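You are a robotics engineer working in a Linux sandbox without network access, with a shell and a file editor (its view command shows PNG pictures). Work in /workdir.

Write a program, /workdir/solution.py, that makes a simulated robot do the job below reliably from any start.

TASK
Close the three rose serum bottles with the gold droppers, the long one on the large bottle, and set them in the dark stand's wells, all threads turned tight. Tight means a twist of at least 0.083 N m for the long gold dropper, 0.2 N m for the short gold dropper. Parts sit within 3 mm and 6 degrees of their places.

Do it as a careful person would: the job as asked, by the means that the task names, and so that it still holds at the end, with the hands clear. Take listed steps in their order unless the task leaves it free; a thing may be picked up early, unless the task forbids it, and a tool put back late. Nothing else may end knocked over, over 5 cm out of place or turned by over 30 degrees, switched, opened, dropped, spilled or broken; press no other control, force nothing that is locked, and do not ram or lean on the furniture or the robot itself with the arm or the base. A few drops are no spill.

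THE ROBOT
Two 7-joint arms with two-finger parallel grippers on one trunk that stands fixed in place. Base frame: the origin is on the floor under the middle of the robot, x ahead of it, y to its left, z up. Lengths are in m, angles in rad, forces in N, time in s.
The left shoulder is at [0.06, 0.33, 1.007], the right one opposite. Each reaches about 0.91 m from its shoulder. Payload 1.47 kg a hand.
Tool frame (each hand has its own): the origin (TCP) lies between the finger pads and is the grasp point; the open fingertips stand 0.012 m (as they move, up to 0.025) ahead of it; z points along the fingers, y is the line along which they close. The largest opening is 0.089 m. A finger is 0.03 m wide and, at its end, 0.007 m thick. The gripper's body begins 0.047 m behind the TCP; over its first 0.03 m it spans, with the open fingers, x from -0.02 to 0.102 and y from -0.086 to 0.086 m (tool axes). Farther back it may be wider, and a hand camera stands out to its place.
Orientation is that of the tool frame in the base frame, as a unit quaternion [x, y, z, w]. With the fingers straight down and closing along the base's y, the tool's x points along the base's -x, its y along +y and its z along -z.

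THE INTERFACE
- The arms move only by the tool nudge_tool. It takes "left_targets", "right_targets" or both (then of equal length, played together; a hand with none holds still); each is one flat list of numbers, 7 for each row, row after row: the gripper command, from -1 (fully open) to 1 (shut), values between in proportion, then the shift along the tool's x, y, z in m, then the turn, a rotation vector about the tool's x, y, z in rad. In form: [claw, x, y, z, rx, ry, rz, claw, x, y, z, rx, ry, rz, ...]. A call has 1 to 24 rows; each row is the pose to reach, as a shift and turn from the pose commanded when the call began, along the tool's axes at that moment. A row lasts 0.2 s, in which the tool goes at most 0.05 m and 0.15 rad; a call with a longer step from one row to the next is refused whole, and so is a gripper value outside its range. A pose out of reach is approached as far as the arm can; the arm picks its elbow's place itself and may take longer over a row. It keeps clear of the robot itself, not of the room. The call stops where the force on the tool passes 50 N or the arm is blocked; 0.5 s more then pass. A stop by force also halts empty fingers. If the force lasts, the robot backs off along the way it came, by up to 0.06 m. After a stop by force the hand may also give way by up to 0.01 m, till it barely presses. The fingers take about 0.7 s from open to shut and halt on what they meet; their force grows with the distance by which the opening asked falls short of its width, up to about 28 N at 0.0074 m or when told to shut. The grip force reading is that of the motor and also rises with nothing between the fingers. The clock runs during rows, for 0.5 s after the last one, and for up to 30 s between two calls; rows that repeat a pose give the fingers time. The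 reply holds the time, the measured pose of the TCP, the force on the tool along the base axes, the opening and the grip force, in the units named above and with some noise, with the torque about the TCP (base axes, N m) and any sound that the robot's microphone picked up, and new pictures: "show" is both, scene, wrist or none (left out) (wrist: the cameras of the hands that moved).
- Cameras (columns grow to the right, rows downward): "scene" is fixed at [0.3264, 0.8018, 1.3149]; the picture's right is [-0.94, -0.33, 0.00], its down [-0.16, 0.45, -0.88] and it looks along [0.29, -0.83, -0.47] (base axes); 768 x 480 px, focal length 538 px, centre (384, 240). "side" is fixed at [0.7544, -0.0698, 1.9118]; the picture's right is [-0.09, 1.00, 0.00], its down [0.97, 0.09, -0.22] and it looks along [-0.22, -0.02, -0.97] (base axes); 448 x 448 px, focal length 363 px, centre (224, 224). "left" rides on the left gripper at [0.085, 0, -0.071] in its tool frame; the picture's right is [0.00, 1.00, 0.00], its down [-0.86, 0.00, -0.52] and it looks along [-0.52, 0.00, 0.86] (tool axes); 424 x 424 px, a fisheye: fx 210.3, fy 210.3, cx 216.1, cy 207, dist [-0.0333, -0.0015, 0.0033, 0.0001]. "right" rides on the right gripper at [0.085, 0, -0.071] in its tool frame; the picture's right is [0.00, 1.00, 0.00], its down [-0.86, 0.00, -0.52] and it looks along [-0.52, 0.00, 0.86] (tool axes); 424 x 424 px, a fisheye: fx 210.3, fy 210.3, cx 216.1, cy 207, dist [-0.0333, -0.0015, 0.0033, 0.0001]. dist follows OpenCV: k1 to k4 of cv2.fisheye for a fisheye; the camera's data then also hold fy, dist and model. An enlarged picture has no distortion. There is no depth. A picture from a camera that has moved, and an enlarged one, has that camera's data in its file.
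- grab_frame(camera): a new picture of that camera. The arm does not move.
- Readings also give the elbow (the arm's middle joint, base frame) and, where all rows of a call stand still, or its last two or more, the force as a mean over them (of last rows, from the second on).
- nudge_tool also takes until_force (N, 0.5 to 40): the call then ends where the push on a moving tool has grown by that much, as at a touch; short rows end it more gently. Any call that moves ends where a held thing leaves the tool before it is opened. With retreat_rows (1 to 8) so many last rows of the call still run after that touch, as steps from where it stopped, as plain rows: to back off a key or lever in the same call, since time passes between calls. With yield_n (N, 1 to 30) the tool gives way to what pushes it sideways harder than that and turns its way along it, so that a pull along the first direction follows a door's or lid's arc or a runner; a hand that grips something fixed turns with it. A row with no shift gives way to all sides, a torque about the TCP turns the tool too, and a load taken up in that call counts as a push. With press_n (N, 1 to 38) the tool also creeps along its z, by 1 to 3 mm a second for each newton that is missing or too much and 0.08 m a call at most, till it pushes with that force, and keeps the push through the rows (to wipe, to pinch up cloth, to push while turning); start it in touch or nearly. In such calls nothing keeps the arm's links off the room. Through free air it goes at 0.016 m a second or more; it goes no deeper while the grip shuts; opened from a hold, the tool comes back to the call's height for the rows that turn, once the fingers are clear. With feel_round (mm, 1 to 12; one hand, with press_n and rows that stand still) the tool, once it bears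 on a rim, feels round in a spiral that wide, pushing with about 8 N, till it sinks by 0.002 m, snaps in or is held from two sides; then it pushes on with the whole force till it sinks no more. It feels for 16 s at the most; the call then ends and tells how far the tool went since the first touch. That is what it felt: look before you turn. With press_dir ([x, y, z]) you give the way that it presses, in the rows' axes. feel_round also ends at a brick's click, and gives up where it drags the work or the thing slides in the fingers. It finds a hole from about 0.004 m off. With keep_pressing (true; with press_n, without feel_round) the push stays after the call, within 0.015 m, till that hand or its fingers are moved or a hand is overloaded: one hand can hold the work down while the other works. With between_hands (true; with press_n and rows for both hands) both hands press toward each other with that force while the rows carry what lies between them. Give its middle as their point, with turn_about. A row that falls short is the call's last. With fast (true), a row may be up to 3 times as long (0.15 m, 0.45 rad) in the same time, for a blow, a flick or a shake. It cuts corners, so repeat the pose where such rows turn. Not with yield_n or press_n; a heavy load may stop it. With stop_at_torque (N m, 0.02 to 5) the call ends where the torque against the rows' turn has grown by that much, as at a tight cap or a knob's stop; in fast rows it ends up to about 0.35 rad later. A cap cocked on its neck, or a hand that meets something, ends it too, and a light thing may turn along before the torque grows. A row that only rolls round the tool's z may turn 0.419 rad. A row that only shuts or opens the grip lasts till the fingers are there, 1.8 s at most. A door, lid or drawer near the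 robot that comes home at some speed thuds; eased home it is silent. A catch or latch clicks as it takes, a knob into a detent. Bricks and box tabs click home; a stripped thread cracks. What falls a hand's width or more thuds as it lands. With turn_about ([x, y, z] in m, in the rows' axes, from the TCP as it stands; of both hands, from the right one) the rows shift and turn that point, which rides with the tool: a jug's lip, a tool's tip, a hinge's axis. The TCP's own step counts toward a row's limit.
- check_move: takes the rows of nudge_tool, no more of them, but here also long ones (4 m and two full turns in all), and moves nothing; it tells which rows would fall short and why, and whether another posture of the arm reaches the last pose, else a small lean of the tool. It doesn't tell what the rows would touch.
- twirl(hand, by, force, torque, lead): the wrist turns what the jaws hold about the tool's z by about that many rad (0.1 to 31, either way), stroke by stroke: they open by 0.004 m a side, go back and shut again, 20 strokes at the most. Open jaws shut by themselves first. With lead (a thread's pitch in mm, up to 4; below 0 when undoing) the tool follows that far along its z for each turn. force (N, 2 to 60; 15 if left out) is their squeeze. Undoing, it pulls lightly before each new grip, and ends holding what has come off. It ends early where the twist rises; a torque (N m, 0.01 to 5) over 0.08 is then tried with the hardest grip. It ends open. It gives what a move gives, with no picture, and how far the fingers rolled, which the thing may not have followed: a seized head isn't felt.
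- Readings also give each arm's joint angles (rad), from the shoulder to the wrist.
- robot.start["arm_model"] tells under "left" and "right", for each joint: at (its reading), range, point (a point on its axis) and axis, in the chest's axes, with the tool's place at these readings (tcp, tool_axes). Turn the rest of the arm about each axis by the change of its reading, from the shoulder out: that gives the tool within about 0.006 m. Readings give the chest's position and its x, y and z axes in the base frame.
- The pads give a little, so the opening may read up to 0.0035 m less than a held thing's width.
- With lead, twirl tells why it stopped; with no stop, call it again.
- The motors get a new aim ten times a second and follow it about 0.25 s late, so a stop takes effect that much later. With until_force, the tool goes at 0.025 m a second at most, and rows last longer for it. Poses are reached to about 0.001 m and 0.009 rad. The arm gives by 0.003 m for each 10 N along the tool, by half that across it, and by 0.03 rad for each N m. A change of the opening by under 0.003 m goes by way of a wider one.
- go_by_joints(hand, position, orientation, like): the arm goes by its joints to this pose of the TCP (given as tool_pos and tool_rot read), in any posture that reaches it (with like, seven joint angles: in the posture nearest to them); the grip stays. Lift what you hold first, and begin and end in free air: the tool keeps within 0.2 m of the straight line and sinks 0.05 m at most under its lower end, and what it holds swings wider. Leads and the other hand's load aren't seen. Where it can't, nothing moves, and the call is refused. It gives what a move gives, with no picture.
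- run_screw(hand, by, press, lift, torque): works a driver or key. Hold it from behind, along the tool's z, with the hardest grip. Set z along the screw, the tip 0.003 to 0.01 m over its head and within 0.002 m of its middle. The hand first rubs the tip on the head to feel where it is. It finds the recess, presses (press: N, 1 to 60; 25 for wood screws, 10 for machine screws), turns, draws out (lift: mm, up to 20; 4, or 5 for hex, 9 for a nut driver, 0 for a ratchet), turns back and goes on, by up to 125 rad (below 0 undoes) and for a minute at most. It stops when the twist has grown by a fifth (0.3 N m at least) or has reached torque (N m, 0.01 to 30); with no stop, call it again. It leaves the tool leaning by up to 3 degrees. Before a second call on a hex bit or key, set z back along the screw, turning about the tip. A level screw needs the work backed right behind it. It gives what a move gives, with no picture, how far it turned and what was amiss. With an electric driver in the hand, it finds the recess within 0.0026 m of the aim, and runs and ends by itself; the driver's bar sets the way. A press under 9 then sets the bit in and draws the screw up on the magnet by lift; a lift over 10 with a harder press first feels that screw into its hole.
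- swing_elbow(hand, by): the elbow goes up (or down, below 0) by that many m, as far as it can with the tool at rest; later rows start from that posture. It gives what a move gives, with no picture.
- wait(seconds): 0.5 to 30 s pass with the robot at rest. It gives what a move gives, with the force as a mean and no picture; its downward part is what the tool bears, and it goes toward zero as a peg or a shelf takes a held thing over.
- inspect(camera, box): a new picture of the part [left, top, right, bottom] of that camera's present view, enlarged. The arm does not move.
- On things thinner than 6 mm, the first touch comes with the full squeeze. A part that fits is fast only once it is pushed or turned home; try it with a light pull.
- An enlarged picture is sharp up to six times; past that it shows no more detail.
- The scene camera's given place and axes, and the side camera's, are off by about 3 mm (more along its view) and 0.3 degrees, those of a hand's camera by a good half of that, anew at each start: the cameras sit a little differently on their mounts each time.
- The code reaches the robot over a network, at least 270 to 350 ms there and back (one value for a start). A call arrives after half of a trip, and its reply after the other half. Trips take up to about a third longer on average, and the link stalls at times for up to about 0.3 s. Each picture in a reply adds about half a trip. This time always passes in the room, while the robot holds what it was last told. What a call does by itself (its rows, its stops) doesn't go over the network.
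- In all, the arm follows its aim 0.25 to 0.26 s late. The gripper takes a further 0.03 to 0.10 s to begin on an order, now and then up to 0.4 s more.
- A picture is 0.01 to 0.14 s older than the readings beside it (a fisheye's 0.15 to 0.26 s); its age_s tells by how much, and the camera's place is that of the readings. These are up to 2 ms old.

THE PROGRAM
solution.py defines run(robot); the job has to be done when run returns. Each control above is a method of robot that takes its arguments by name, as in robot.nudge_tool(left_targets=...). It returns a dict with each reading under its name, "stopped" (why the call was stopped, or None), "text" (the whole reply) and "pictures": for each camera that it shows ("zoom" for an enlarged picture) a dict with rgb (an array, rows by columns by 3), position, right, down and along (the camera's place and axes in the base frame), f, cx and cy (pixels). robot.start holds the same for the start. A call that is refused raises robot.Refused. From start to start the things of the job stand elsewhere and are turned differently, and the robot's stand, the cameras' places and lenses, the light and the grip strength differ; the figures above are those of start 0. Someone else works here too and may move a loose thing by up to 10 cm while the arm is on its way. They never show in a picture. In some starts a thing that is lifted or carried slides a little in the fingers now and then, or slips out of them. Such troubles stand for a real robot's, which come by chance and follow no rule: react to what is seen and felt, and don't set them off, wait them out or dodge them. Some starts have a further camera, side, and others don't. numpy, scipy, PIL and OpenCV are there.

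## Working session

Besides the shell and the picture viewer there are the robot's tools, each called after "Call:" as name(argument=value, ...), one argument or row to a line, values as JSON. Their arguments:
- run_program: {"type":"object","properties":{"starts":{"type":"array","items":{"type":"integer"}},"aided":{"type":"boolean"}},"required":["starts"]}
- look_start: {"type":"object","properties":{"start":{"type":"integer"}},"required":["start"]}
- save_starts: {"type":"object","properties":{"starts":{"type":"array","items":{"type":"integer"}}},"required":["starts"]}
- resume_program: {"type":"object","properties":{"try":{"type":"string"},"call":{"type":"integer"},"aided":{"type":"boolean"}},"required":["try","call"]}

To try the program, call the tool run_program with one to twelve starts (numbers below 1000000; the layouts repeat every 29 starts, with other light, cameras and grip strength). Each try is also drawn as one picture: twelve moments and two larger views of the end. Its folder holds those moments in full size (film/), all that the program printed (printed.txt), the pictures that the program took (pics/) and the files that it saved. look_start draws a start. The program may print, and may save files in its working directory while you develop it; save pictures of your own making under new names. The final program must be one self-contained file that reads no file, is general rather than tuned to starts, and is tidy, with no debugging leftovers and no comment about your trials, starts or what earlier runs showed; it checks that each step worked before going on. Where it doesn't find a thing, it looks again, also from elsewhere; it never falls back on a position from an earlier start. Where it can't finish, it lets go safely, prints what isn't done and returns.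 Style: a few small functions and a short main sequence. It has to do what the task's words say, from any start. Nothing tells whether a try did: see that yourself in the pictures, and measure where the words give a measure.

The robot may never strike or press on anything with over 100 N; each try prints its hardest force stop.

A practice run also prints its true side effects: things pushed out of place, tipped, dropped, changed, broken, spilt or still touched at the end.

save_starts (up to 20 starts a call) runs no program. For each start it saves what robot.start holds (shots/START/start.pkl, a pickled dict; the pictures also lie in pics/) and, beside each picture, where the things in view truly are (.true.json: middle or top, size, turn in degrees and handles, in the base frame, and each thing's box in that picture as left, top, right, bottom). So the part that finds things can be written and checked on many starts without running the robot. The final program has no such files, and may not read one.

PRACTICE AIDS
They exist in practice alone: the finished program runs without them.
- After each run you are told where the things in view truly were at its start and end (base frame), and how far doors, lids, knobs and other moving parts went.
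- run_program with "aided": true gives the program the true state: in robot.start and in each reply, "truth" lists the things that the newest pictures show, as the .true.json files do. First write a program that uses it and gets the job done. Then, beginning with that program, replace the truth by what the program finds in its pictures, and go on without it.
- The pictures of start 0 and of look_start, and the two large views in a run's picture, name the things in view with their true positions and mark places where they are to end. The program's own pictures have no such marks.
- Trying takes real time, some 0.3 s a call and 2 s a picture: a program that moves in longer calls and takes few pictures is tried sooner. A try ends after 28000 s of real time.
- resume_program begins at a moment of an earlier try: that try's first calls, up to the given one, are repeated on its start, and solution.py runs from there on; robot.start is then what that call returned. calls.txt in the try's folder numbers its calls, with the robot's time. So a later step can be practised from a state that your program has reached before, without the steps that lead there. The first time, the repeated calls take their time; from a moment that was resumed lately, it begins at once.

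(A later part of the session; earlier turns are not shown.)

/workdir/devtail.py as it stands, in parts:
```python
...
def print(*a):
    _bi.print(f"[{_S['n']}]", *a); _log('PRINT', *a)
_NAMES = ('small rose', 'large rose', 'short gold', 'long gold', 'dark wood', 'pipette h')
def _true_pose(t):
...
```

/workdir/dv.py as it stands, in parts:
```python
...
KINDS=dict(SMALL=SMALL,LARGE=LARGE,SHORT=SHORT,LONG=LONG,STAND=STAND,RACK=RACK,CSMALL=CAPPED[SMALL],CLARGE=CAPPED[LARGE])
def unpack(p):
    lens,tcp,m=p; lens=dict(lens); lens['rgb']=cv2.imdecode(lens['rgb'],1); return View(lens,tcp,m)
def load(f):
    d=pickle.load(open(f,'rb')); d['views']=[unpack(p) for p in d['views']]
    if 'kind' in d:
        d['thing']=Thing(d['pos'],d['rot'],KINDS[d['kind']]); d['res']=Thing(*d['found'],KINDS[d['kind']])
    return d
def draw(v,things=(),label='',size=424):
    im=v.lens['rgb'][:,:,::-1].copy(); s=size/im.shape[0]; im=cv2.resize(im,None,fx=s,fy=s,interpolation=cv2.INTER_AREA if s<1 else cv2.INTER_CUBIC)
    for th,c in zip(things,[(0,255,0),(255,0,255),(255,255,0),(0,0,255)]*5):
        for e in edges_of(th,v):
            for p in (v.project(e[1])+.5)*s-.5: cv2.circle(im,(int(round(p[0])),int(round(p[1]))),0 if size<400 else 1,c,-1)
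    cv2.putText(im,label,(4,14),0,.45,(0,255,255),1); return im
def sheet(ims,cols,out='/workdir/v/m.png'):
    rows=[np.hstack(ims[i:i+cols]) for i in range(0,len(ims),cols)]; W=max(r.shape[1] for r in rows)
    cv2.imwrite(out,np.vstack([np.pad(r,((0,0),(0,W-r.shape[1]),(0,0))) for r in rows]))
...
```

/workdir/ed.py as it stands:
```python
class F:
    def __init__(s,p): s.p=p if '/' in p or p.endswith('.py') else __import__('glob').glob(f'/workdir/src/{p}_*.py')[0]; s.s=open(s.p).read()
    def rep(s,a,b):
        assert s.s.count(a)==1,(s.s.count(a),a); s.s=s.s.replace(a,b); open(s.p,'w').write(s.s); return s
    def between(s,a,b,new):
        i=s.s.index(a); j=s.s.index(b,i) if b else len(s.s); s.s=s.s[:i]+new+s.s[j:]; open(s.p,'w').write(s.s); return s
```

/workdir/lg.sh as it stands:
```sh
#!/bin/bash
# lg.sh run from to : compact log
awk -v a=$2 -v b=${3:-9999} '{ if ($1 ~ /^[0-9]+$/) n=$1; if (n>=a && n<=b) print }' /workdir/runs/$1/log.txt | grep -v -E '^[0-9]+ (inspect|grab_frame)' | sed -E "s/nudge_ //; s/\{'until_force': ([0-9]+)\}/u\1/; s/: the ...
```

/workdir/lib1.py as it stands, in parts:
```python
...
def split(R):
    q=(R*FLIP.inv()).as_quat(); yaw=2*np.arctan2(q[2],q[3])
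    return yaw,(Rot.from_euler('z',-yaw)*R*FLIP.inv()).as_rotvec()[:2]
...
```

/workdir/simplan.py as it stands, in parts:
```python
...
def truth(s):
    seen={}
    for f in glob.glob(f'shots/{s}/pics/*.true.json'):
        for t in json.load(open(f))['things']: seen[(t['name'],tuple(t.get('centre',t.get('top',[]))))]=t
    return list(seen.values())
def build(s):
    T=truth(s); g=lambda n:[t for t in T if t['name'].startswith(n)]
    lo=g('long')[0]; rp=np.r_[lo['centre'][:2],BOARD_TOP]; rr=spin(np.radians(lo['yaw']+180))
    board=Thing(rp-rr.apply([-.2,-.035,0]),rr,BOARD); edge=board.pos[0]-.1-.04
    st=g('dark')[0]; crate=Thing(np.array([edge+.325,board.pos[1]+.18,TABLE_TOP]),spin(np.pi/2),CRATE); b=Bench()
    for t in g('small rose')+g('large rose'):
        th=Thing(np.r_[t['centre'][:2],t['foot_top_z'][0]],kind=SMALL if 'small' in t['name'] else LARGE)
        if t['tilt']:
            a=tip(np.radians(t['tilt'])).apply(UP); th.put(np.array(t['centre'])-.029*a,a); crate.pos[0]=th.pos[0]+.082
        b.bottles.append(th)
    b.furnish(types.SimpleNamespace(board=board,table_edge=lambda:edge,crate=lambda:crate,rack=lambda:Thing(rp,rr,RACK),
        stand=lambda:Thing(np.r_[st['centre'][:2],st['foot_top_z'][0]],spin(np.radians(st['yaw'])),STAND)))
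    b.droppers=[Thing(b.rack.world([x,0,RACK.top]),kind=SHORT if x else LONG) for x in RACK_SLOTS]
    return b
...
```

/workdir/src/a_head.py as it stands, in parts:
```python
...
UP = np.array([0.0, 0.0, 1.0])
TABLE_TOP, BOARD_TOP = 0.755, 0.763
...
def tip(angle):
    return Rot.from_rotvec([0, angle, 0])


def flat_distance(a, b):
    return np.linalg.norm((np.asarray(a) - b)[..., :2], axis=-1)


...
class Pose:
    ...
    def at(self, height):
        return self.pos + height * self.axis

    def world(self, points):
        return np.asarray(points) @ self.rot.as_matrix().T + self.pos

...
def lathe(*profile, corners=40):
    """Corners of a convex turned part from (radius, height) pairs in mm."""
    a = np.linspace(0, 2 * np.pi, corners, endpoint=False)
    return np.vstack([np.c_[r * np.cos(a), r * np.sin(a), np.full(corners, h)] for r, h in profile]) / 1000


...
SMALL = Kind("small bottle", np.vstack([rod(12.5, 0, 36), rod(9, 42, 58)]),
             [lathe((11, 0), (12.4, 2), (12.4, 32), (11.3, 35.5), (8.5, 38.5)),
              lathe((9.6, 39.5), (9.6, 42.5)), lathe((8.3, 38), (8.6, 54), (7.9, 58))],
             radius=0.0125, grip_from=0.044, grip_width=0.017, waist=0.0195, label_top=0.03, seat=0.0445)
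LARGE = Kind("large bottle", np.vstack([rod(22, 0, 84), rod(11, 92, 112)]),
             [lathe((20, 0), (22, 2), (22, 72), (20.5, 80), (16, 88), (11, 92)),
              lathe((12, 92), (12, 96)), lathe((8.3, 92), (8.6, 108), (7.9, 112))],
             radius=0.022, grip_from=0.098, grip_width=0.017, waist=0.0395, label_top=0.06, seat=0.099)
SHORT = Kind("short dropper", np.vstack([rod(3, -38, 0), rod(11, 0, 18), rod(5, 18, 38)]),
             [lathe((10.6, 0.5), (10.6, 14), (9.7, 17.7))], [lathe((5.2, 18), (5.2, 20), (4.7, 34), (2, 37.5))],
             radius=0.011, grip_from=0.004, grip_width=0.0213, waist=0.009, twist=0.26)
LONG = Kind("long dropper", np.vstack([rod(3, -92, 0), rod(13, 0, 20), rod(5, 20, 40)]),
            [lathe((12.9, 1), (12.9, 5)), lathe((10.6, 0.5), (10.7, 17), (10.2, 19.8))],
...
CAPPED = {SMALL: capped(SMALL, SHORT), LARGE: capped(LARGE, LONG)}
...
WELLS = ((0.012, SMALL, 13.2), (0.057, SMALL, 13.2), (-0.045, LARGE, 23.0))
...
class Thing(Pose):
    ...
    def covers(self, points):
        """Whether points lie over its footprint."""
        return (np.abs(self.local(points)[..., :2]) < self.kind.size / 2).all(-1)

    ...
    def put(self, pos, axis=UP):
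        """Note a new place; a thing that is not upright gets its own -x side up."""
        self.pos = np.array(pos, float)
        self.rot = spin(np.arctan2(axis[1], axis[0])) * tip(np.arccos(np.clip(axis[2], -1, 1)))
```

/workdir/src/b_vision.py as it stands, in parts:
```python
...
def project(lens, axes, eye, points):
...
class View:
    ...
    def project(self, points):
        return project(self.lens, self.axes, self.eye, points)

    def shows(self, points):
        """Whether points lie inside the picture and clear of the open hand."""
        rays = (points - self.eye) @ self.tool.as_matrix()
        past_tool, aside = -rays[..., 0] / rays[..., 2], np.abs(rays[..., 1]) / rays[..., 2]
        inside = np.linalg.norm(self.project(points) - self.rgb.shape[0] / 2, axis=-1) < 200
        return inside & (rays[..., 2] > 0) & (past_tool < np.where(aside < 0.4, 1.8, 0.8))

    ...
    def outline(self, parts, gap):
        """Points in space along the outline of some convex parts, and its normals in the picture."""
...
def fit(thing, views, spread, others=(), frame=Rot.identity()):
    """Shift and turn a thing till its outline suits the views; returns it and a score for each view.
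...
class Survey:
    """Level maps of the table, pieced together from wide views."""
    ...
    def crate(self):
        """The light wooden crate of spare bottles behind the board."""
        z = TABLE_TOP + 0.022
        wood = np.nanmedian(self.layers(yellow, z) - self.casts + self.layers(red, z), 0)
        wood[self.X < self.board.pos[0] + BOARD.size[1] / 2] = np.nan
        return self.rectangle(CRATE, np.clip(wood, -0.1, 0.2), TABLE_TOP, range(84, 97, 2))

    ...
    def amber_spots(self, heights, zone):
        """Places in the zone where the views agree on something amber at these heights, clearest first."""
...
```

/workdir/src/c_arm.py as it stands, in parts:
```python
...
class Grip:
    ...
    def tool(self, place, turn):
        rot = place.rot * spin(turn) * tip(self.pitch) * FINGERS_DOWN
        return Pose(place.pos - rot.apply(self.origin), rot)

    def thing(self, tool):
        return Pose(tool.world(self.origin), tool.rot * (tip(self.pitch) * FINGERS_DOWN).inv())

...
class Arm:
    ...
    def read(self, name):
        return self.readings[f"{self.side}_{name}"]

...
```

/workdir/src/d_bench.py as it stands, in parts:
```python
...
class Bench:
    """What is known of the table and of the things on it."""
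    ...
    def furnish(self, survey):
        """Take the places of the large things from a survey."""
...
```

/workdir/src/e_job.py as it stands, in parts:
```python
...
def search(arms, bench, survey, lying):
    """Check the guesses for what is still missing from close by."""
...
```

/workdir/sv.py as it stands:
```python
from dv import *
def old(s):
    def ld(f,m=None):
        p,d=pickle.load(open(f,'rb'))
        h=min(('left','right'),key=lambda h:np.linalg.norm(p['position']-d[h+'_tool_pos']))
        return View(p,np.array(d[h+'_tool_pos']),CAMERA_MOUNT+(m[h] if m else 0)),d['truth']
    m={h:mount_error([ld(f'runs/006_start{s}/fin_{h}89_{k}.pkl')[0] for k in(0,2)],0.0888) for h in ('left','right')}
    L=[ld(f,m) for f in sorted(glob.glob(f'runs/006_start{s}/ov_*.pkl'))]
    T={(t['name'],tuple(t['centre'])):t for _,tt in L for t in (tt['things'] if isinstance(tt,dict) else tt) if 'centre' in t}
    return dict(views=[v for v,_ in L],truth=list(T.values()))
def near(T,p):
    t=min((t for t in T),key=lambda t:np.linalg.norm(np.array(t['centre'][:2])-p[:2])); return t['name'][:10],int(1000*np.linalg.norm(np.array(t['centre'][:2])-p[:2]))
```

View /workdir/v/m.png

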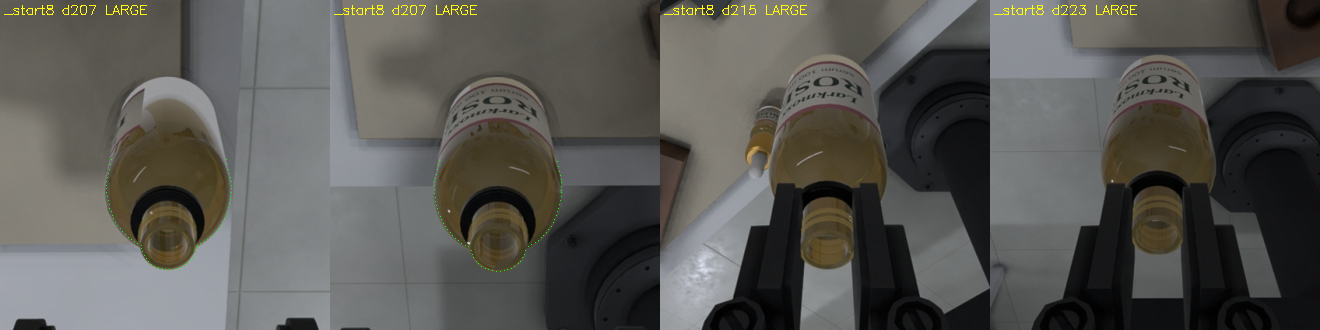

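```bash
cd /workdir && cat > slides.py <<'EOF'
import re,glob,sys,numpy as np
for f in sorted(glob.glob(f'runs/{sys.argv[1]}_start*/log.txt')):
    L=open(f).read().split('\n'); o=[]
    for i,l in enumerate(L):
        if l.startswith('>> carry'):
            end=np.array(re.search(r'->\[([^]]*)\]',l).group(1).split(),float); z=None; fr=''
            for m in L[i+1:]:
                if m.startswith(('>>','!!')): break
                if "'until_force': 3" in m or 'press_n' in m:
                    z=eval(re.search(r' p (\[[^]]*\])',m).group(1))[2]; fr+='R'*('press_n' in m)
                elif z and 'nudge' in m: break
            o.append(f"{l[9:11]}{(z-end[2])*1000:.1f}{fr}" if z else l[9:11]+'X')
    print(f.split('/')[1][4:],' '.join(o))
EOF
python slides.py 010; ./lg.sh 010_start9 288 303 | cut -c1-150; ./lg.sh 010_start9 364 377| cut -c1-150; grep -n 'FIT STAND' runs/010_start9/log.txt | cut -c1-170
```

```text
start0 sm0.3 sh-1.4 sm0.8 sh0.0 lo-1.3 sm-1.0 sm0.0 sm-2.1R la0.4 smX sm-0.1
start11 sm1.4 sh-2.8R la0.7 la0.3 la1.1 lo-1.3
start15 sm0.5 sh-0.8 sm0.3 sh-3.0 la-1.4 lo-2.7 sm-0.6 sm-1.3 la-1.3
start19 sh-2.5 sm0.0 sh-0.4 la0.0 lo-1.5 sm-1.0 sm-1.6 sm2.8 sm-3.0 la2.0
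start2 sm0.9 sh-2.8 la0.4 lo-2.1 sm-0.2 sm-0.4 sh-2.9 sm-0.5 sm-0.9 la-0.6
start21 sm1.3 sh3.2 sh-2.1 sm1.1 sm-2.2 la0.7
start23 sm0.5 sh-1.7R sm1.7 sh-1.5R la0.3 lo-1.5 sm-0.8 sm-0.4 la0.2
start28 sm-0.1 sh-1.2 sm0.6 sh-2.2 la1.1 lo-1.6 sm-1.5 sm-1.1 sm-3.5R la-0.1R
start5 sm1.7 sh-3.1 sh-3.2 la0.5 lo-2.7R sm-1.1 sm-0.1 sm3.5 sm-4.7R la-1.0
start7 sm-0.5 sh-2.0 sm-0.9 sh-2.3 sm-1.3 la0.3 lo-1.5 sm-0.8 sm-0.3
start8 sm0.9 sh-2.9 la4.1 la6.5 sm-0.2
start9 sm3.9 sh3.1 sh-3.2 la0.5 lo-1.0R sm8.7R smX sm8.0R smX sm-0.4 la-0.5R
288 t=865.1 l 6 u5 p [0.584,0.0088,0.836] F [0.7,0.2,0.2] w 0.0353 q [0.3,0.6,0.3,1.7,-0.2,0.8,0.2] ez 1.2232 
289 t=866.3 l 2  p [0.5836,0.0096,0.837] F [-0.6,0.1,-0.4] w 0.0353 q [0.3,0.6,0.3,1.7,-0.2,0.8,0.2] ez 1.2263 
290 t=867.8 l 1  p [0.5837,0.0096,0.8369] F [-0.6,0.2,0.2] w 0.0213 q [0.3,0.6,0.3,1.7,-0.2,0.8,0.2] ez 1.2263 
>> carry small bottle@[0.5853 0.009  0.7634] ->[0.682  0.0542 0.8432] cpu 58
291 t=870.3 l 8 u5 p [0.5831,0.0105,0.8641] F [-0.3,0.6,-1.1] w 0.0213 q [0.3,0.5,0.3,1.7,-0.2,0.9,0.2] ez 1.2328 
292 t=872.5 l 7  p [0.6835,0.056,0.864] F [0.3,-0.6,-0.5] w 0.0208 q [0.2,0.8,0.3,1.2,-0.2,1.0,-0.0] ez 1.1785 
   FIT CSMALL [0.685  0.0554 0.7804] moved [ -0.3   0.2 -10.1] tilt 0.9 sc [0.5] err [-0.5  0.6 -1.6] true [0.685,0.055,0.811] tilt 0 yaw -152.0 d293_
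294 t=874.6 l 3 u5 p [0.6815,0.0527,0.861] F [0.1,-0.7,-0.4] w 0.0208 q [0.2,0.8,0.3,1.2,-0.2,1.1,-0.0] ez 1.1762 
295 t=875.9 l 2  p [0.6825,0.0549,0.8609] F [0.4,0.8,-0.7] w 0.0208 q [0.2,0.8,0.3,1.2,-0.2,1.0,-0.0] ez 1.1769 
296 t=877.1 l 2  p [0.6824,0.0548,0.8609] F [-0.3,0.3,-0.8] w 0.0208 q [0.2,0.8,0.3,1.2,-0.2,1.0,-0.0] ez 1.1769 
297 t=878.4 l 2  p [0.6813,0.0537,0.8596] F [1.7,-0.5,-0.2] w 0.0208 q [0.2,0.8,0.3,1.2,-0.2,1.0,-0.0] ez 1.1769 
298 t=881.5 l 24 u3 p [0.6812,0.0534,0.8518] F [0.6,0.3,1.1] w 0.0208 q [0.2,0.8,0.3,1.3,-0.2,1.0,-0.0] ez 1.1731 ["stopped in row 11 (left hand)
299 t=898.9 l 3 {'press_n': 5} p [0.6797,0.0539,0.8519] F [-1.7,-2.0,7.3] w 0.0208 q [0.2,0.8,0.3,1.3,-0.2,1.0,-0.0] ez 1.1797 ['the left tool went si
!! carry the small bottle did not go home
>> carry small bottle@[0.5853 0.009  0.7634] ->[0.5837 0.0096 0.8369] cpu 58
300 t=900.8 l 5 u5 p [0.6814,0.057,0.8596] F [0.1,0.0,-0.3] w 0.0208 q [0.2,0.8,0.3,1.3,-0.2,1.0,-0.0] ez 1.1796 
!! carry the left hand did not get through: out of reach
!! transfer the left hand did not get through: out of reach
!! fill_wells the left hand did not get through: out of reach
PRINT Trouble: the left hand did not get through: out of reach
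>> let_go cpu 58
301 t=902.0 l 1  p [0.6815,0.057,0.8596] F [0.1,0.8,0.8] w 0.0407 q [0.2,0.8,0.3,1.3,-0.2,1.0,-0.0] ez 1.1796 
302 t=904.2 l 6  p [0.6793,0.057,0.9548] F [0.8,-0.5,0.8] w 0.0407 q [0.3,0.7,0.3,1.1,-0.2,1.3,-0.0] ez 1.1958 
303 t=908.8 l 19  p [0.3595,0.5187,1.0818] F [-0.2,0.5,-0.6] w 0.0407 q [-0.4,-0.4,-0.2,2.1,-0.1,1.4,0.1] ez 1.2955 
>> look_round cpu 58
364 t=1071.5 l 7  p [0.6373,0.0493,0.8667] F [-0.2,0.6,-0.4] w 0.0212 q [0.1,0.8,0.5,1.3,-0.4,1.2,0.4] ez 1.187 
   FIT CSMALL [0.6379 0.0491 0.7818] moved [  0.8  -0.2 -10.8] tilt 2.1 sc [0.53] err [-1.1 -0.7 -2.2] true [0.638,0.05,0.813] tilt 2 yaw 166.0 d365_0
366 t=1073.6 l 3 u5 p [0.6387,0.049,0.86] F [0.4,0.4,-0.3] w 0.0212 q [0.1,0.8,0.5,1.3,-0.4,1.1,0.4] ez 1.1892 
367 t=1074.8 l 2  p [0.6383,0.0499,0.8621] F [-0.1,-0.1,-0.1] w 0.0212 q [0.1,0.8,0.5,1.3,-0.4,1.1,0.4] ez 1.1864 
368 t=1076.1 l 2  p [0.6375,0.0499,0.862] F [-0.4,-0.4,-0.2] w 0.0212 q [0.1,0.8,0.5,1.3,-0.4,1.1,0.4] ez 1.1902 
369 t=1077.3 l 2  p [0.6386,0.0489,0.8603] F [-0.5,-0.4,0.4] w 0.0212 q [0.1,0.8,0.5,1.3,-0.4,1.1,0.4] ez 1.1852 
370 t=1080.2 l 24 u3 p [0.6381,0.0485,0.8526] F [-0.1,0.1,0.6] w 0.0212 q [0.1,0.8,0.5,1.4,-0.4,1.1,0.4] ez 1.1846 ["stopped in row 9 (left hand)
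371 t=1097.6 l 3 {'press_n': 5} p [0.6358,0.0464,0.8527] F [2.3,1.3,4.1] w 0.0212 q [0.1,0.8,0.5,1.4,-0.4,1.1,0.4] ez 1.1893 ['the left tool went sinc
!! carry the small bottle did not go home
>> carry small bottle@[ 0.5872 -0.0587  0.7633] ->[ 0.5872 -0.0589  0.8374] cpu 85
372 t=1099.5 l 5 u5 p [0.6341,0.0462,0.8638] F [-0.2,-0.1,0.0] w 0.0212 q [0.1,0.7,0.5,1.4,-0.3,1.1,0.4] ez 1.192 
373 t=1101.7 l 7  p [0.5861,-0.0591,0.8658] F [0.1,0.1,-0.3] w 0.0212 q [0.3,0.8,0.6,1.3,-0.4,1.2,0.1] ez 1.1771 
   FIT CSMALL [ 0.5853 -0.0574  0.7809] moved [ -1.3   1.4 -10.8] tilt 0.5 sc [0.57] err [-0.8  0.4 -2.1] true [0.586,-0.058,0.812] tilt 2 yaw 136.0 d
375 t=1103.8 l 7 u5 p [0.5863,-0.0599,0.8659] F [0.6,-0.2,0.2] w 0.0212 q [0.3,0.8,0.6,1.3,-0.4,1.2,0.1] ez 1.1727 ["stopped in row 3 (left hand)
!! carry the left hand did not get through: stopped in row 3 (left hand)
!! transfer the left hand did not get through: stopped in row 3 (left hand)
!! fill_wells the left hand did not get through: stopped in row 3 (left hand)
PRINT Trouble: the left hand did not get through: stopped in row 3 (left hand)
>> let_go cpu 85
376 t=1105.2 l 1  p [0.5864,-0.0598,0.8659] F [-0.4,0.4,-0.6] w 0.0408 q [0.3,0.8,0.6,1.2,-0.4,1.2,0.1] ez 1.1739 
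377 t=1107.3 l 6  p [0.5872,-0.0588,0.955] F [0.4,-0.2,0.0] w 0.0408 q [0.3,0.8,0.6,1.1,-0.4,1.4,0.0] ez 1.1865 
349:   FIT STAND [0.6953 0.0553 0.7627] moved [ 0.5 -0.1  1.5] tilt 0.0 sc [0.45 0.48] err [ 0.3  0.3 -0.3] true [0.695, 0.055, 0.773] tilt 0 yaw -171.0 d281_037
450:   FIT STAND [0.694  0.0574 0.7636] moved [ 0.  -0.2  3. ] tilt 0.0 sc [0.44 0.41] err [0.  0.4 0.6] true [0.694, 0.057, 0.773] tilt 0 yaw -172.0 d351_053
554:   FIT STAND [ 0.6405 -0.0176  0.7633] moved [-0.1 -1.1  2.1] tilt 0.0 sc [0.4  0.37] err [-0.5  0.4  0.3] true [0.641, -0.018, 0.773] tilt 0 yaw -152.0 d423_070
593:   FIT STAND [ 0.6403 -0.0176  0.7629] moved [-0.1  0.1 -0.4] tilt 0.0 sc [0.37 0.35] err [-0.7  0.4 -0.1] true [0.641, -0.018, 0.773] tilt 0 yaw -152.0 d456_074
630:   FIT STAND [ 0.6351 -0.0197  0.7593] moved [-5.3 -2.2 -3.6] tilt 0.0 sc [0.13 0.19] err [-4.9 -2.7 -3.7] true [0.64, -0.017, 0.773] tilt 0 yaw -151.0 d487_078
```

```bash
cd /workdir && cat > moves.py <<'EOF'
import re,glob,sys,numpy as np
for f in sorted(glob.glob(f'runs/{sys.argv[1]}/log.txt')):
    last={}; o=[]
    for l in open(f):
        m=re.match(r'(\d+) (inspect|grab_frame) \w+ T (.*)',l)
        if m:
            for n,c,t in eval(m.group(3)):
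                if n[:4] in sys.argv[2].split(','):
                    if n in last and np.linalg.norm(np.subtract(c,last[n][1]))>.0025: o.append(f"{n} {last[n][0]}-{m.group(1)} {c}")
                    last[n]=(m.group(1),c)
    print(f.split('/')[1][4:],o)
EOF
python moves.py '010_start*' dark,pipe; ./lg.sh 010_start9 351 363 | cut -c1-130; grep -E '^(365|374|379) ' runs/010_start9/log.txt | cut -c1-260; grep -E '^(299|371) ' runs/010_start9/log.txt | sed 's/.*ez//'
```

```text
start0 []
start11 []
start15 []
start19 ['dark wo 376-384 [0.646, -0.317, 0.765]']
start2 []
start21 []
start23 []
start28 []
start5 []
start7 []
start8 []
start9 ['dark wo 365-374 [0.641, -0.018, 0.773]']
   FIT STAND [0.694  0.0574 0.7636] moved [ 0.  -0.2  3. ] tilt 0.0 sc [0.44 0.41] err [0.  0.4 0.6] true [0.694,0.057,0.773] tilt
>> transfer small bottle@[ 0.5868 -0.0591  0.7618] ->[0.6376 0.049  0.7706] cpu 80
352 t=1046.0 l 22  p [0.5868,-0.0585,0.9553] F [-0.4,0.6,0.6] w 0.0889 q [0.4,0.7,0.4,1.1,-0.2,1.4,1.5] ez 1.1926 
354 t=1050.1 l 14  p [0.5869,-0.0597,0.9554] F [-0.1,0.3,1.3] w 0.0889 q [0.3,0.8,0.6,1.1,-0.4,1.4,0.1] ez 1.1868 
   FIT CSMALL [ 0.5872 -0.0587  0.7633] moved [0.4 0.4 1.5] tilt 0.0 sc [0.48 0.51] err [0.2 0.3 0.3] true [0.587,-0.059,0.792] ti
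356 t=1054.2 l 2  p [0.5866,-0.059,0.9555] F [0.1,-0.1,-0.4] w 0.0352 q [0.3,0.8,0.6,1.1,-0.4,1.4,0.1] ez 1.1883 
357 t=1059.8 l 24 u5 p [0.5872,-0.057,0.8513] F [0.1,0.3,0.7] w 0.0352 q [0.2,0.8,0.6,1.3,-0.5,1.2,0.1] ez 1.1714 
358 t=1061.8 l 6 u5 p [0.5872,-0.0573,0.8348] F [0.0,0.3,-0.8] w 0.0352 q [0.3,0.9,0.6,1.3,-0.5,1.1,0.1] ez 1.1654 
359 t=1063.1 l 2  p [0.5865,-0.0593,0.8371] F [0.2,-0.3,0.4] w 0.0352 q [0.3,0.9,0.6,1.3,-0.5,1.1,0.1] ez 1.1675 
360 t=1064.3 l 2  p [0.5875,-0.0583,0.8373] F [-0.3,-0.3,-0.3] w 0.0352 q [0.3,0.9,0.6,1.3,-0.5,1.1,0.1] ez 1.1675 
361 t=1065.5 l 2  p [0.5875,-0.0584,0.8373] F [1.3,-0.9,-0.3] w 0.0352 q [0.3,0.9,0.6,1.3,-0.5,1.1,0.1] ez 1.1675 
362 t=1066.8 l 1  p [0.5872,-0.0589,0.8374] F [-0.4,-1.0,-0.6] w 0.0212 q [0.3,0.9,0.6,1.3,-0.5,1.1,0.1] ez 1.1675 
>> carry small bottle@[ 0.5872 -0.0587  0.7633] ->[0.6378 0.049  0.8447] cpu 84
363 t=1069.2 l 8 u5 p [0.5883,-0.0595,0.8666] F [-0.1,0.0,-0.7] w 0.0212 q [0.3,0.8,0.6,1.2,-0.5,1.2,0.1] ez 1.1694 
365 inspect left T [('dark wo', [0.694, 0.057, 0.773], 0), ('large r', [0.586, -0.135, 0.819], 0), ('small r', [0.638, 0.05, 0.813], 2), ('small r', [0.683, 0.056, 0.799], 0), ('long go', [0.586, -0.135, 0.826], 0), ('short g', [0.638, 0.05, 0.819], 2), ('shor
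374 inspect left T [('dark wo', [0.641, -0.018, 0.773], 0), ('large r', [0.586, -0.135, 0.819], 0), ('small r', [0.586, -0.058, 0.812], 2), ('small r', [0.631, -0.023, 0.799], 0), ('long go', [0.586, -0.135, 0.826], 0), ('short g', [0.586, -0.058, 0.818], 2), 
379 t=1115.2 nudge_ l 10  p [0.6035, 0.3991, 1.0462] F [0.6, -0.7, -0.2] T [0.03, 0.03, -0.02] w 0.0885 q [-0.4, 0.2, 0.3, 1.5, -0.1, 1.4, 0.0] ez 1.2783 
 1.1797 ['the left tool went since the first touch: [-0.0016, 0.0009, 0.0003]']
 1.1893 ['the left tool went since the first touch: [-0.0027, -0.0014, 0.0001]']
```

```bash
cd /workdir && cat > t.py <<'EOF'
from sv import *
import json,re
for f in sorted(glob.glob('runs/010_start*')):
    s=int(f.split('start')[1]); T0={(t['name'],tuple(t['centre'])) for g in glob.glob(f'shots/{s}/pics/*.true.json') for t in json.load(open(g))['things'] if 'centre' in t}
    w=pickle.load(open(sorted(glob.glob(f+'/*wide.pkl'))[0],'rb'))['truth']
    mv=[(t['name'][:8],t['centre']) for t in w if min([np.linalg.norm(np.subtract(t['centre'],c)) for n,c in T0 if n==t['name']] or [0])>.003]
    o=[]
    for g in sorted(glob.glob(f+'/*fit.pkl')):
        d=pickle.load(open(g,'rb'))
        if len(d['views'])==1:
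            k=KINDS[d['kind']]; key,mid={'small bottle':('small rose',.029),'large bottle':('large rose',.056),'short dropper':('short gold',-.010),'long dropper':('long gold',-.036)}[k.name]
            th=Thing(d['pos'],d['rot'],k); c=th.at(mid); T=[t for t in d['truth'] if t['name'].startswith(key)]
            t=min(T,key=lambda t:np.linalg.norm(c-t['centre'])); tool=unpack(d['views'][0]).tool
            e=tool.inv().apply(np.array(t['centre'])-c)*1000
            if np.linalg.norm(e)>2 or t['tilt']>1: o.append(f"{g.split('/')[-1][:4]} {d['kind']} {e.round().astype(int)} t{t['tilt']}")
    print(s,mv,'|',' ; '.join(o))
EOF
python t.py
```

```text
0 [] | 
11 [] | 
15 [] | d341 CSMALL [ 0  0 -2] t0
19 [] | d088 SHORT [ 0  0 -4] t0 ; d293 CSMALL [ 0  0 -2] t0 ; d322 CSMALL [ 1  0 -3] t0
2 [] | 
21 [] | d110 SHORT [ 0  1 -4] t0 ; d234 CSMALL [ 0 -1 -2] t1
23 [] | d159 SMALL [0 0 2] t4
28 [] | 
5 [] | d073 SMALL [0 0 2] t1
7 [] | 
8 [] | d223 LARGE [-1  0  6] t1
9 [] | d075 SMALL [0 0 4] t0 ; d293 CSMALL [-1  0  8] t0 ; d365 CSMALL [ 1 -1  9] t2 ; d374 CSMALL [-1  0  9] t2
```

```bash
cd /workdir && cat > t.py <<'EOF'
from sv import *
import collections
R=collections.defaultdict(list)
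for g in sorted(glob.glob('runs/010_start*/*fit.pkl')):
    d=pickle.load(open(g,'rb'))
    if len(d['views'])==1:
        d=load(g); th=d['thing']; k=th.kind; key,mid={'small bottle':('small rose',.029),'large bottle':('large rose',.056),'short dropper':('short gold',-.010),'long dropper':('long gold',-.036)}[k.name]
        c=th.at(mid); t=min([t for t in d['truth'] if t['name'].startswith(key)],key=lambda t:np.linalg.norm(c-t['centre']))
        tr=(t['centre'][2]-c[2])*1000
        f,sc=fit(th,d['views'],[0,0,.005,0,0,0]); e=(f.pos[2]-th.pos[2])*1000
        R[d['kind']].append((e-tr,sc[0],tr,g[9:21]))
for k,v in R.items():
    a=np.array([x[:3] for x in v]); print(k,len(v),'err mean %.1f sd %.1f'%(a[:,0].mean(),a[:,0].std()),'sc',np.percentile(a[:,1],[0,10,50]).round(2),[(round(x[0],1),round(float(x[1]),2),round(x[2]),x[3]) for x in v if abs(x[0]-np.median(a[:,0]))>1.5 or abs(x[2])>3])
EOF
python t.py | sed 's/np.float64//g'
```

```text
SMALL 18 err mean 0.3 sd 1.1 sc [0.22 0.23 0.26] [((4.3), 0.33, -1, 'start23/d159'), ((0.5), 0.3, -4, 'start9/d075_')]
SHORT 22 err mean -0.6 sd 0.5 sc [0.42 0.46 0.49] [((-0.9), 0.48, 4, 'start19/d088'), ((-1.0), 0.43, 4, 'start21/d110')]
LONG 10 err mean -0.5 sd 0.3 sc [0.46 0.46 0.49] []
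CSMALL 33 err mean -0.8 sd 0.4 sc [0.32 0.39 0.44] [((-0.2), 0.49, -9, 'start9/d293_'), ((-0.8), 0.51, -9, 'start9/d365_'), ((-0.7), 0.55, -9, 'start9/d374_')]
CLARGE 8 err mean -1.0 sd 0.4 sc [0.35 0.36 0.41] []
LARGE 14 err mean -0.1 sd 0.5 sc [0.27 0.28 0.31] [((-0.1), 0.33, -6, 'start8/d223_')]
```

```bash
cd /workdir && python - <<'EOF'
from ed import F
F('b').rep('''        wells = [thing.world(lathe((radius, 18)) + [x, 0, 0]) for x, _, radius in WELLS]
        sets = [(red, points, normals), (dark, *view.outline(wells, view.gap))]
''','''        wells = [thing.world(lathe((radius, 18)) + [x, 0, 0]) for x, _, radius in WELLS]
        wells = [well for well in wells if all(flat_distance(other.pos, well.mean(0)) > 0.012 for other in others)]
        sets = [(red, points, normals)] + ([(dark, *view.outline(wells, view.gap))] if wells else [])
''')
EOF
cat > t.py <<'EOF'
from sv import *
def others(T):
    o=[]
    for t in T:
        if 'rose' in t['name']:
            k=SMALL if 'small' in t['name'] else LARGE; o.append(Thing(np.r_[t['centre'][:2],t['foot_top_z'][0]],kind=CAPPED[k]))
    return o
ims=[]
for r in sorted(glob.glob('runs/010_start*')):
    o=[]
    for g in sorted(glob.glob(r+'/*fit.pkl')):
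        if pickle.load(open(g,'rb'))['kind']=='STAND':
            d=load(g); O=others(d['truth']); t=[t for t in d['truth'] if 'dark' in t['name']][0]
            n=sum(bool(d['thing'].covers(x.pos)) for x in O)
            if n>=2 and len(o)<3:
                f,sc=fit(d['thing'],d['views'],[.004,.004,.003,0,0,.02],O); o.append(f"{n}:{sc.round(2)}{((f.at(.01)-t['centre'])*1000).round().astype(int)}")
                if n==3 and len(ims)<8 and o[-2][0]!='3': ims+=[draw(v,[f],r[-7:],330) for v in d['views']]
    print(r[-7:],*o)
sheet(ims,4)
EOF
python t.py
```

```text
_start0 2:[0.49 0.47][0 0 0] 2:[0.48 0.49][-1  0  0] 3:[0.47 0.48][-1  0 -1]
start11
start15 2:[0.39 0.41][0 1 0] 3:[0.44 0.37][0 0 0] 3:[0.12 0.28][ 1  1 -1]
start19 2:[0.45 0.5 ][ 0  0 -1] 2:[0.45 0.5 ][ 1  1 -1] 2:[0.46 0.5 ][ 1  0 -1]
_start2 2:[0.44 0.44][-1  0  1] 2:[0.43 0.41][-1  0  0] 3:[0.39 0.44][-1  0  0]
start21
start23 2:[0.48 0.47][-1  0  0] 3:[0.43 0.48][0 1 0] 3:[0.22 0.19][0 0 1]
start28 2:[0.43 0.46][1 1 0] 2:[0.43 0.47][1 0 1] 3:[0.4  0.46][0 0 0]
_start5 2:[0.4  0.45][1 1 0] 2:[0.4  0.45][1 1 0] 2:[0.44 0.4 ][1 1 1]
_start7 2:[0.48 0.43][0 0 0] 2:[0.48 0.39][0 0 0] 2:[0.38 0.48][ 0  0 -1]
_start8
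_start9 2:[0.43 0.4 ][0 0 0] 2:[0.42 0.42][0 0 0] 3:[0.42 0.44][0 0 0]
```

View /workdir/v/m.png

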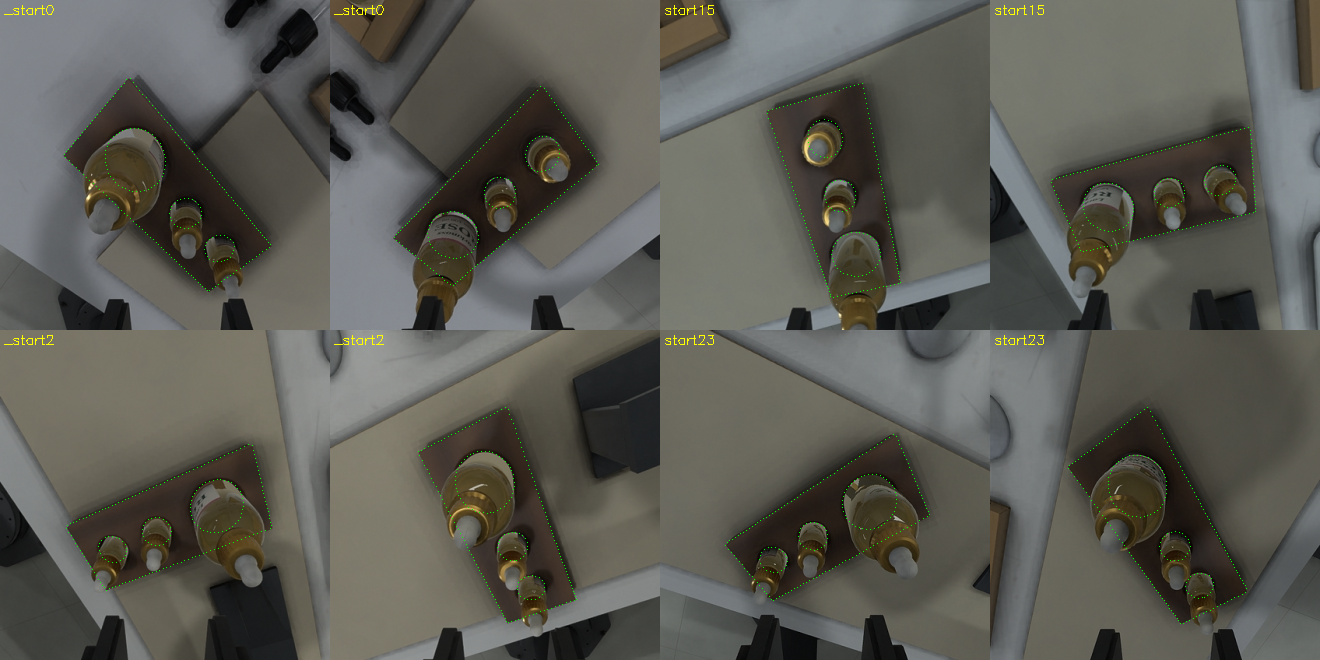

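```bash
cd /workdir && cat > t.py <<'EOF'
from sv import *
ims=[]
for f in sorted(glob.glob('runs/010_start8/*wide.pkl'))[:3]:
    d=load(f); s=Survey(d['views']); b=Bench(); b.furnish(s)
    th=Thing(np.zeros(3),kind=SMALL); a=tip(np.radians(67)).apply(UP); c=np.array([.785,.222,.776]); th.put(c-.029*a,a)
    V=[v for v in d['views'] if v.shows(c)]; r,sc=fit(th,V,[.002,.002,.002,.05,.05,0],frame=th.rot)
    print(b.crate.pos,len(V),sc.round(2),r.at(.029)-c)
    for hs in ([.006,.013,.02],[.013,.02,.027],[.015],[.025]):
        zone=flat_distance(s.GRID,c)<.04
        print(hs,[(p-c)[:2].round(3).tolist() for p in s.amber_spots(BOARD_TOP+np.array(hs),zone)])
    for v in V[:4]:
        p=v.project(c).astype(int); im=draw(v,[r],size=424*4); im=np.pad(im,((200,200),(200,200),(0,0))); ims.append(im[p[1]*4+80:p[1]*4+320,p[0]*4+80:p[0]*4+320])
sheet(ims,6)
EOF
python t.py;  grep -A12 -m1 '>> search' runs/010_start23/log.txt | grep FIT | cut -c1-150; grep -h 'FIT SMALL' runs/010_start23/log.txt | grep -v 'tilt 0.0' | cut -c1-170
```

```text
[0.848 0.3   0.755] 6 [0.41 0.35 0.31 0.16 0.24 0.16] [-0.0009  0.0011 -0.0011]
[0.006, 0.013, 0.02] [[0.023, 0.002], [0.029, 0.026]]
[0.013, 0.02, 0.027] [[0.021, 0.002], [0.029, 0.026]]
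[0.015] [[0.017, 0.0], [0.025, 0.026]]
[0.025] [[0.011, 0.002], [0.029, 0.026]]
[0.85  0.3   0.755] 6 [0.43 0.39 0.34 0.17 0.29 0.17] [-0.0005  0.0009 -0.0003]
[0.006, 0.013, 0.02] [[0.023, 0.0]]
[0.013, 0.02, 0.027] [[0.021, 0.002]]
[0.015] [[0.023, 0.0]]
[0.025] [[0.021, 0.002]]
[0.834 0.3   0.755] 1 [0.31] [ 0.0007  0.0032 -0.0086]
[0.006, 0.013, 0.02] []
[0.013, 0.02, 0.027] []
[0.015] []
[0.025] []
   FIT SMALL [0.6409 0.342  0.7635] moved [0.3 1.  1.5] tilt 0.0 sc [0.48 0.53] err [-0.1 -0.   0.5] true [0.641, 0.342, 0.792] tilt 0 yaw -15.0 d053_
   FIT CSMALL [0.6406 0.3419 0.754 ] moved [ 0.   0.9 -8. ] tilt 0.0 sc [0.23 0.25] err [-0.4 -0.1 -9. ] true [0.641, 0.342, 0.792] tilt 0 yaw -15.0 d
   FIT LARGE [0.5462 0.3268 0.7639] moved [ 0.3 -0.5  2.6] tilt 0.0 sc [0.52 0.42] err [ 0.2 -0.2  0.9] true [0.546, 0.327, 0.819] tilt 0 yaw 33.0 d05
   FIT SMALL [0.669  0.2838 0.763 ] moved [1.1 0.8 1.4] tilt 56.7 sc [0.33 0.39] err [-0.8  0.  -0.1] true [0.694, 0.283, 0.779] tilt 59 yaw 127.0 d062_014
   FIT SMALL [0.4883 0.0715 0.7808] moved [-2.4  1.4 -8.7] tilt 8.1 sc [0.39] err [-6.3  3.6 -8.5] true [0.491, 0.07, 0.818] tilt 0 yaw -44.0 d074_017
   FIT SMALL [0.6693 0.2827 0.764 ] moved [ 0.3 -1.   1. ] tilt 56.1 sc [0.35 0.34] err [ 0.4 -0.5  2.2] true [0.693, 0.283, 0.778] tilt 60 yaw 126.0 d149_024
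   FIT SMALL [0.4907 0.0003 0.8446] moved [-1.3  0.3 -0.7] tilt 4.2 sc [0.45] err [-1.2 -0.1  0.5] true [0.494, 0.0, 0.873] tilt 4 yaw 131.0 d159_025
```

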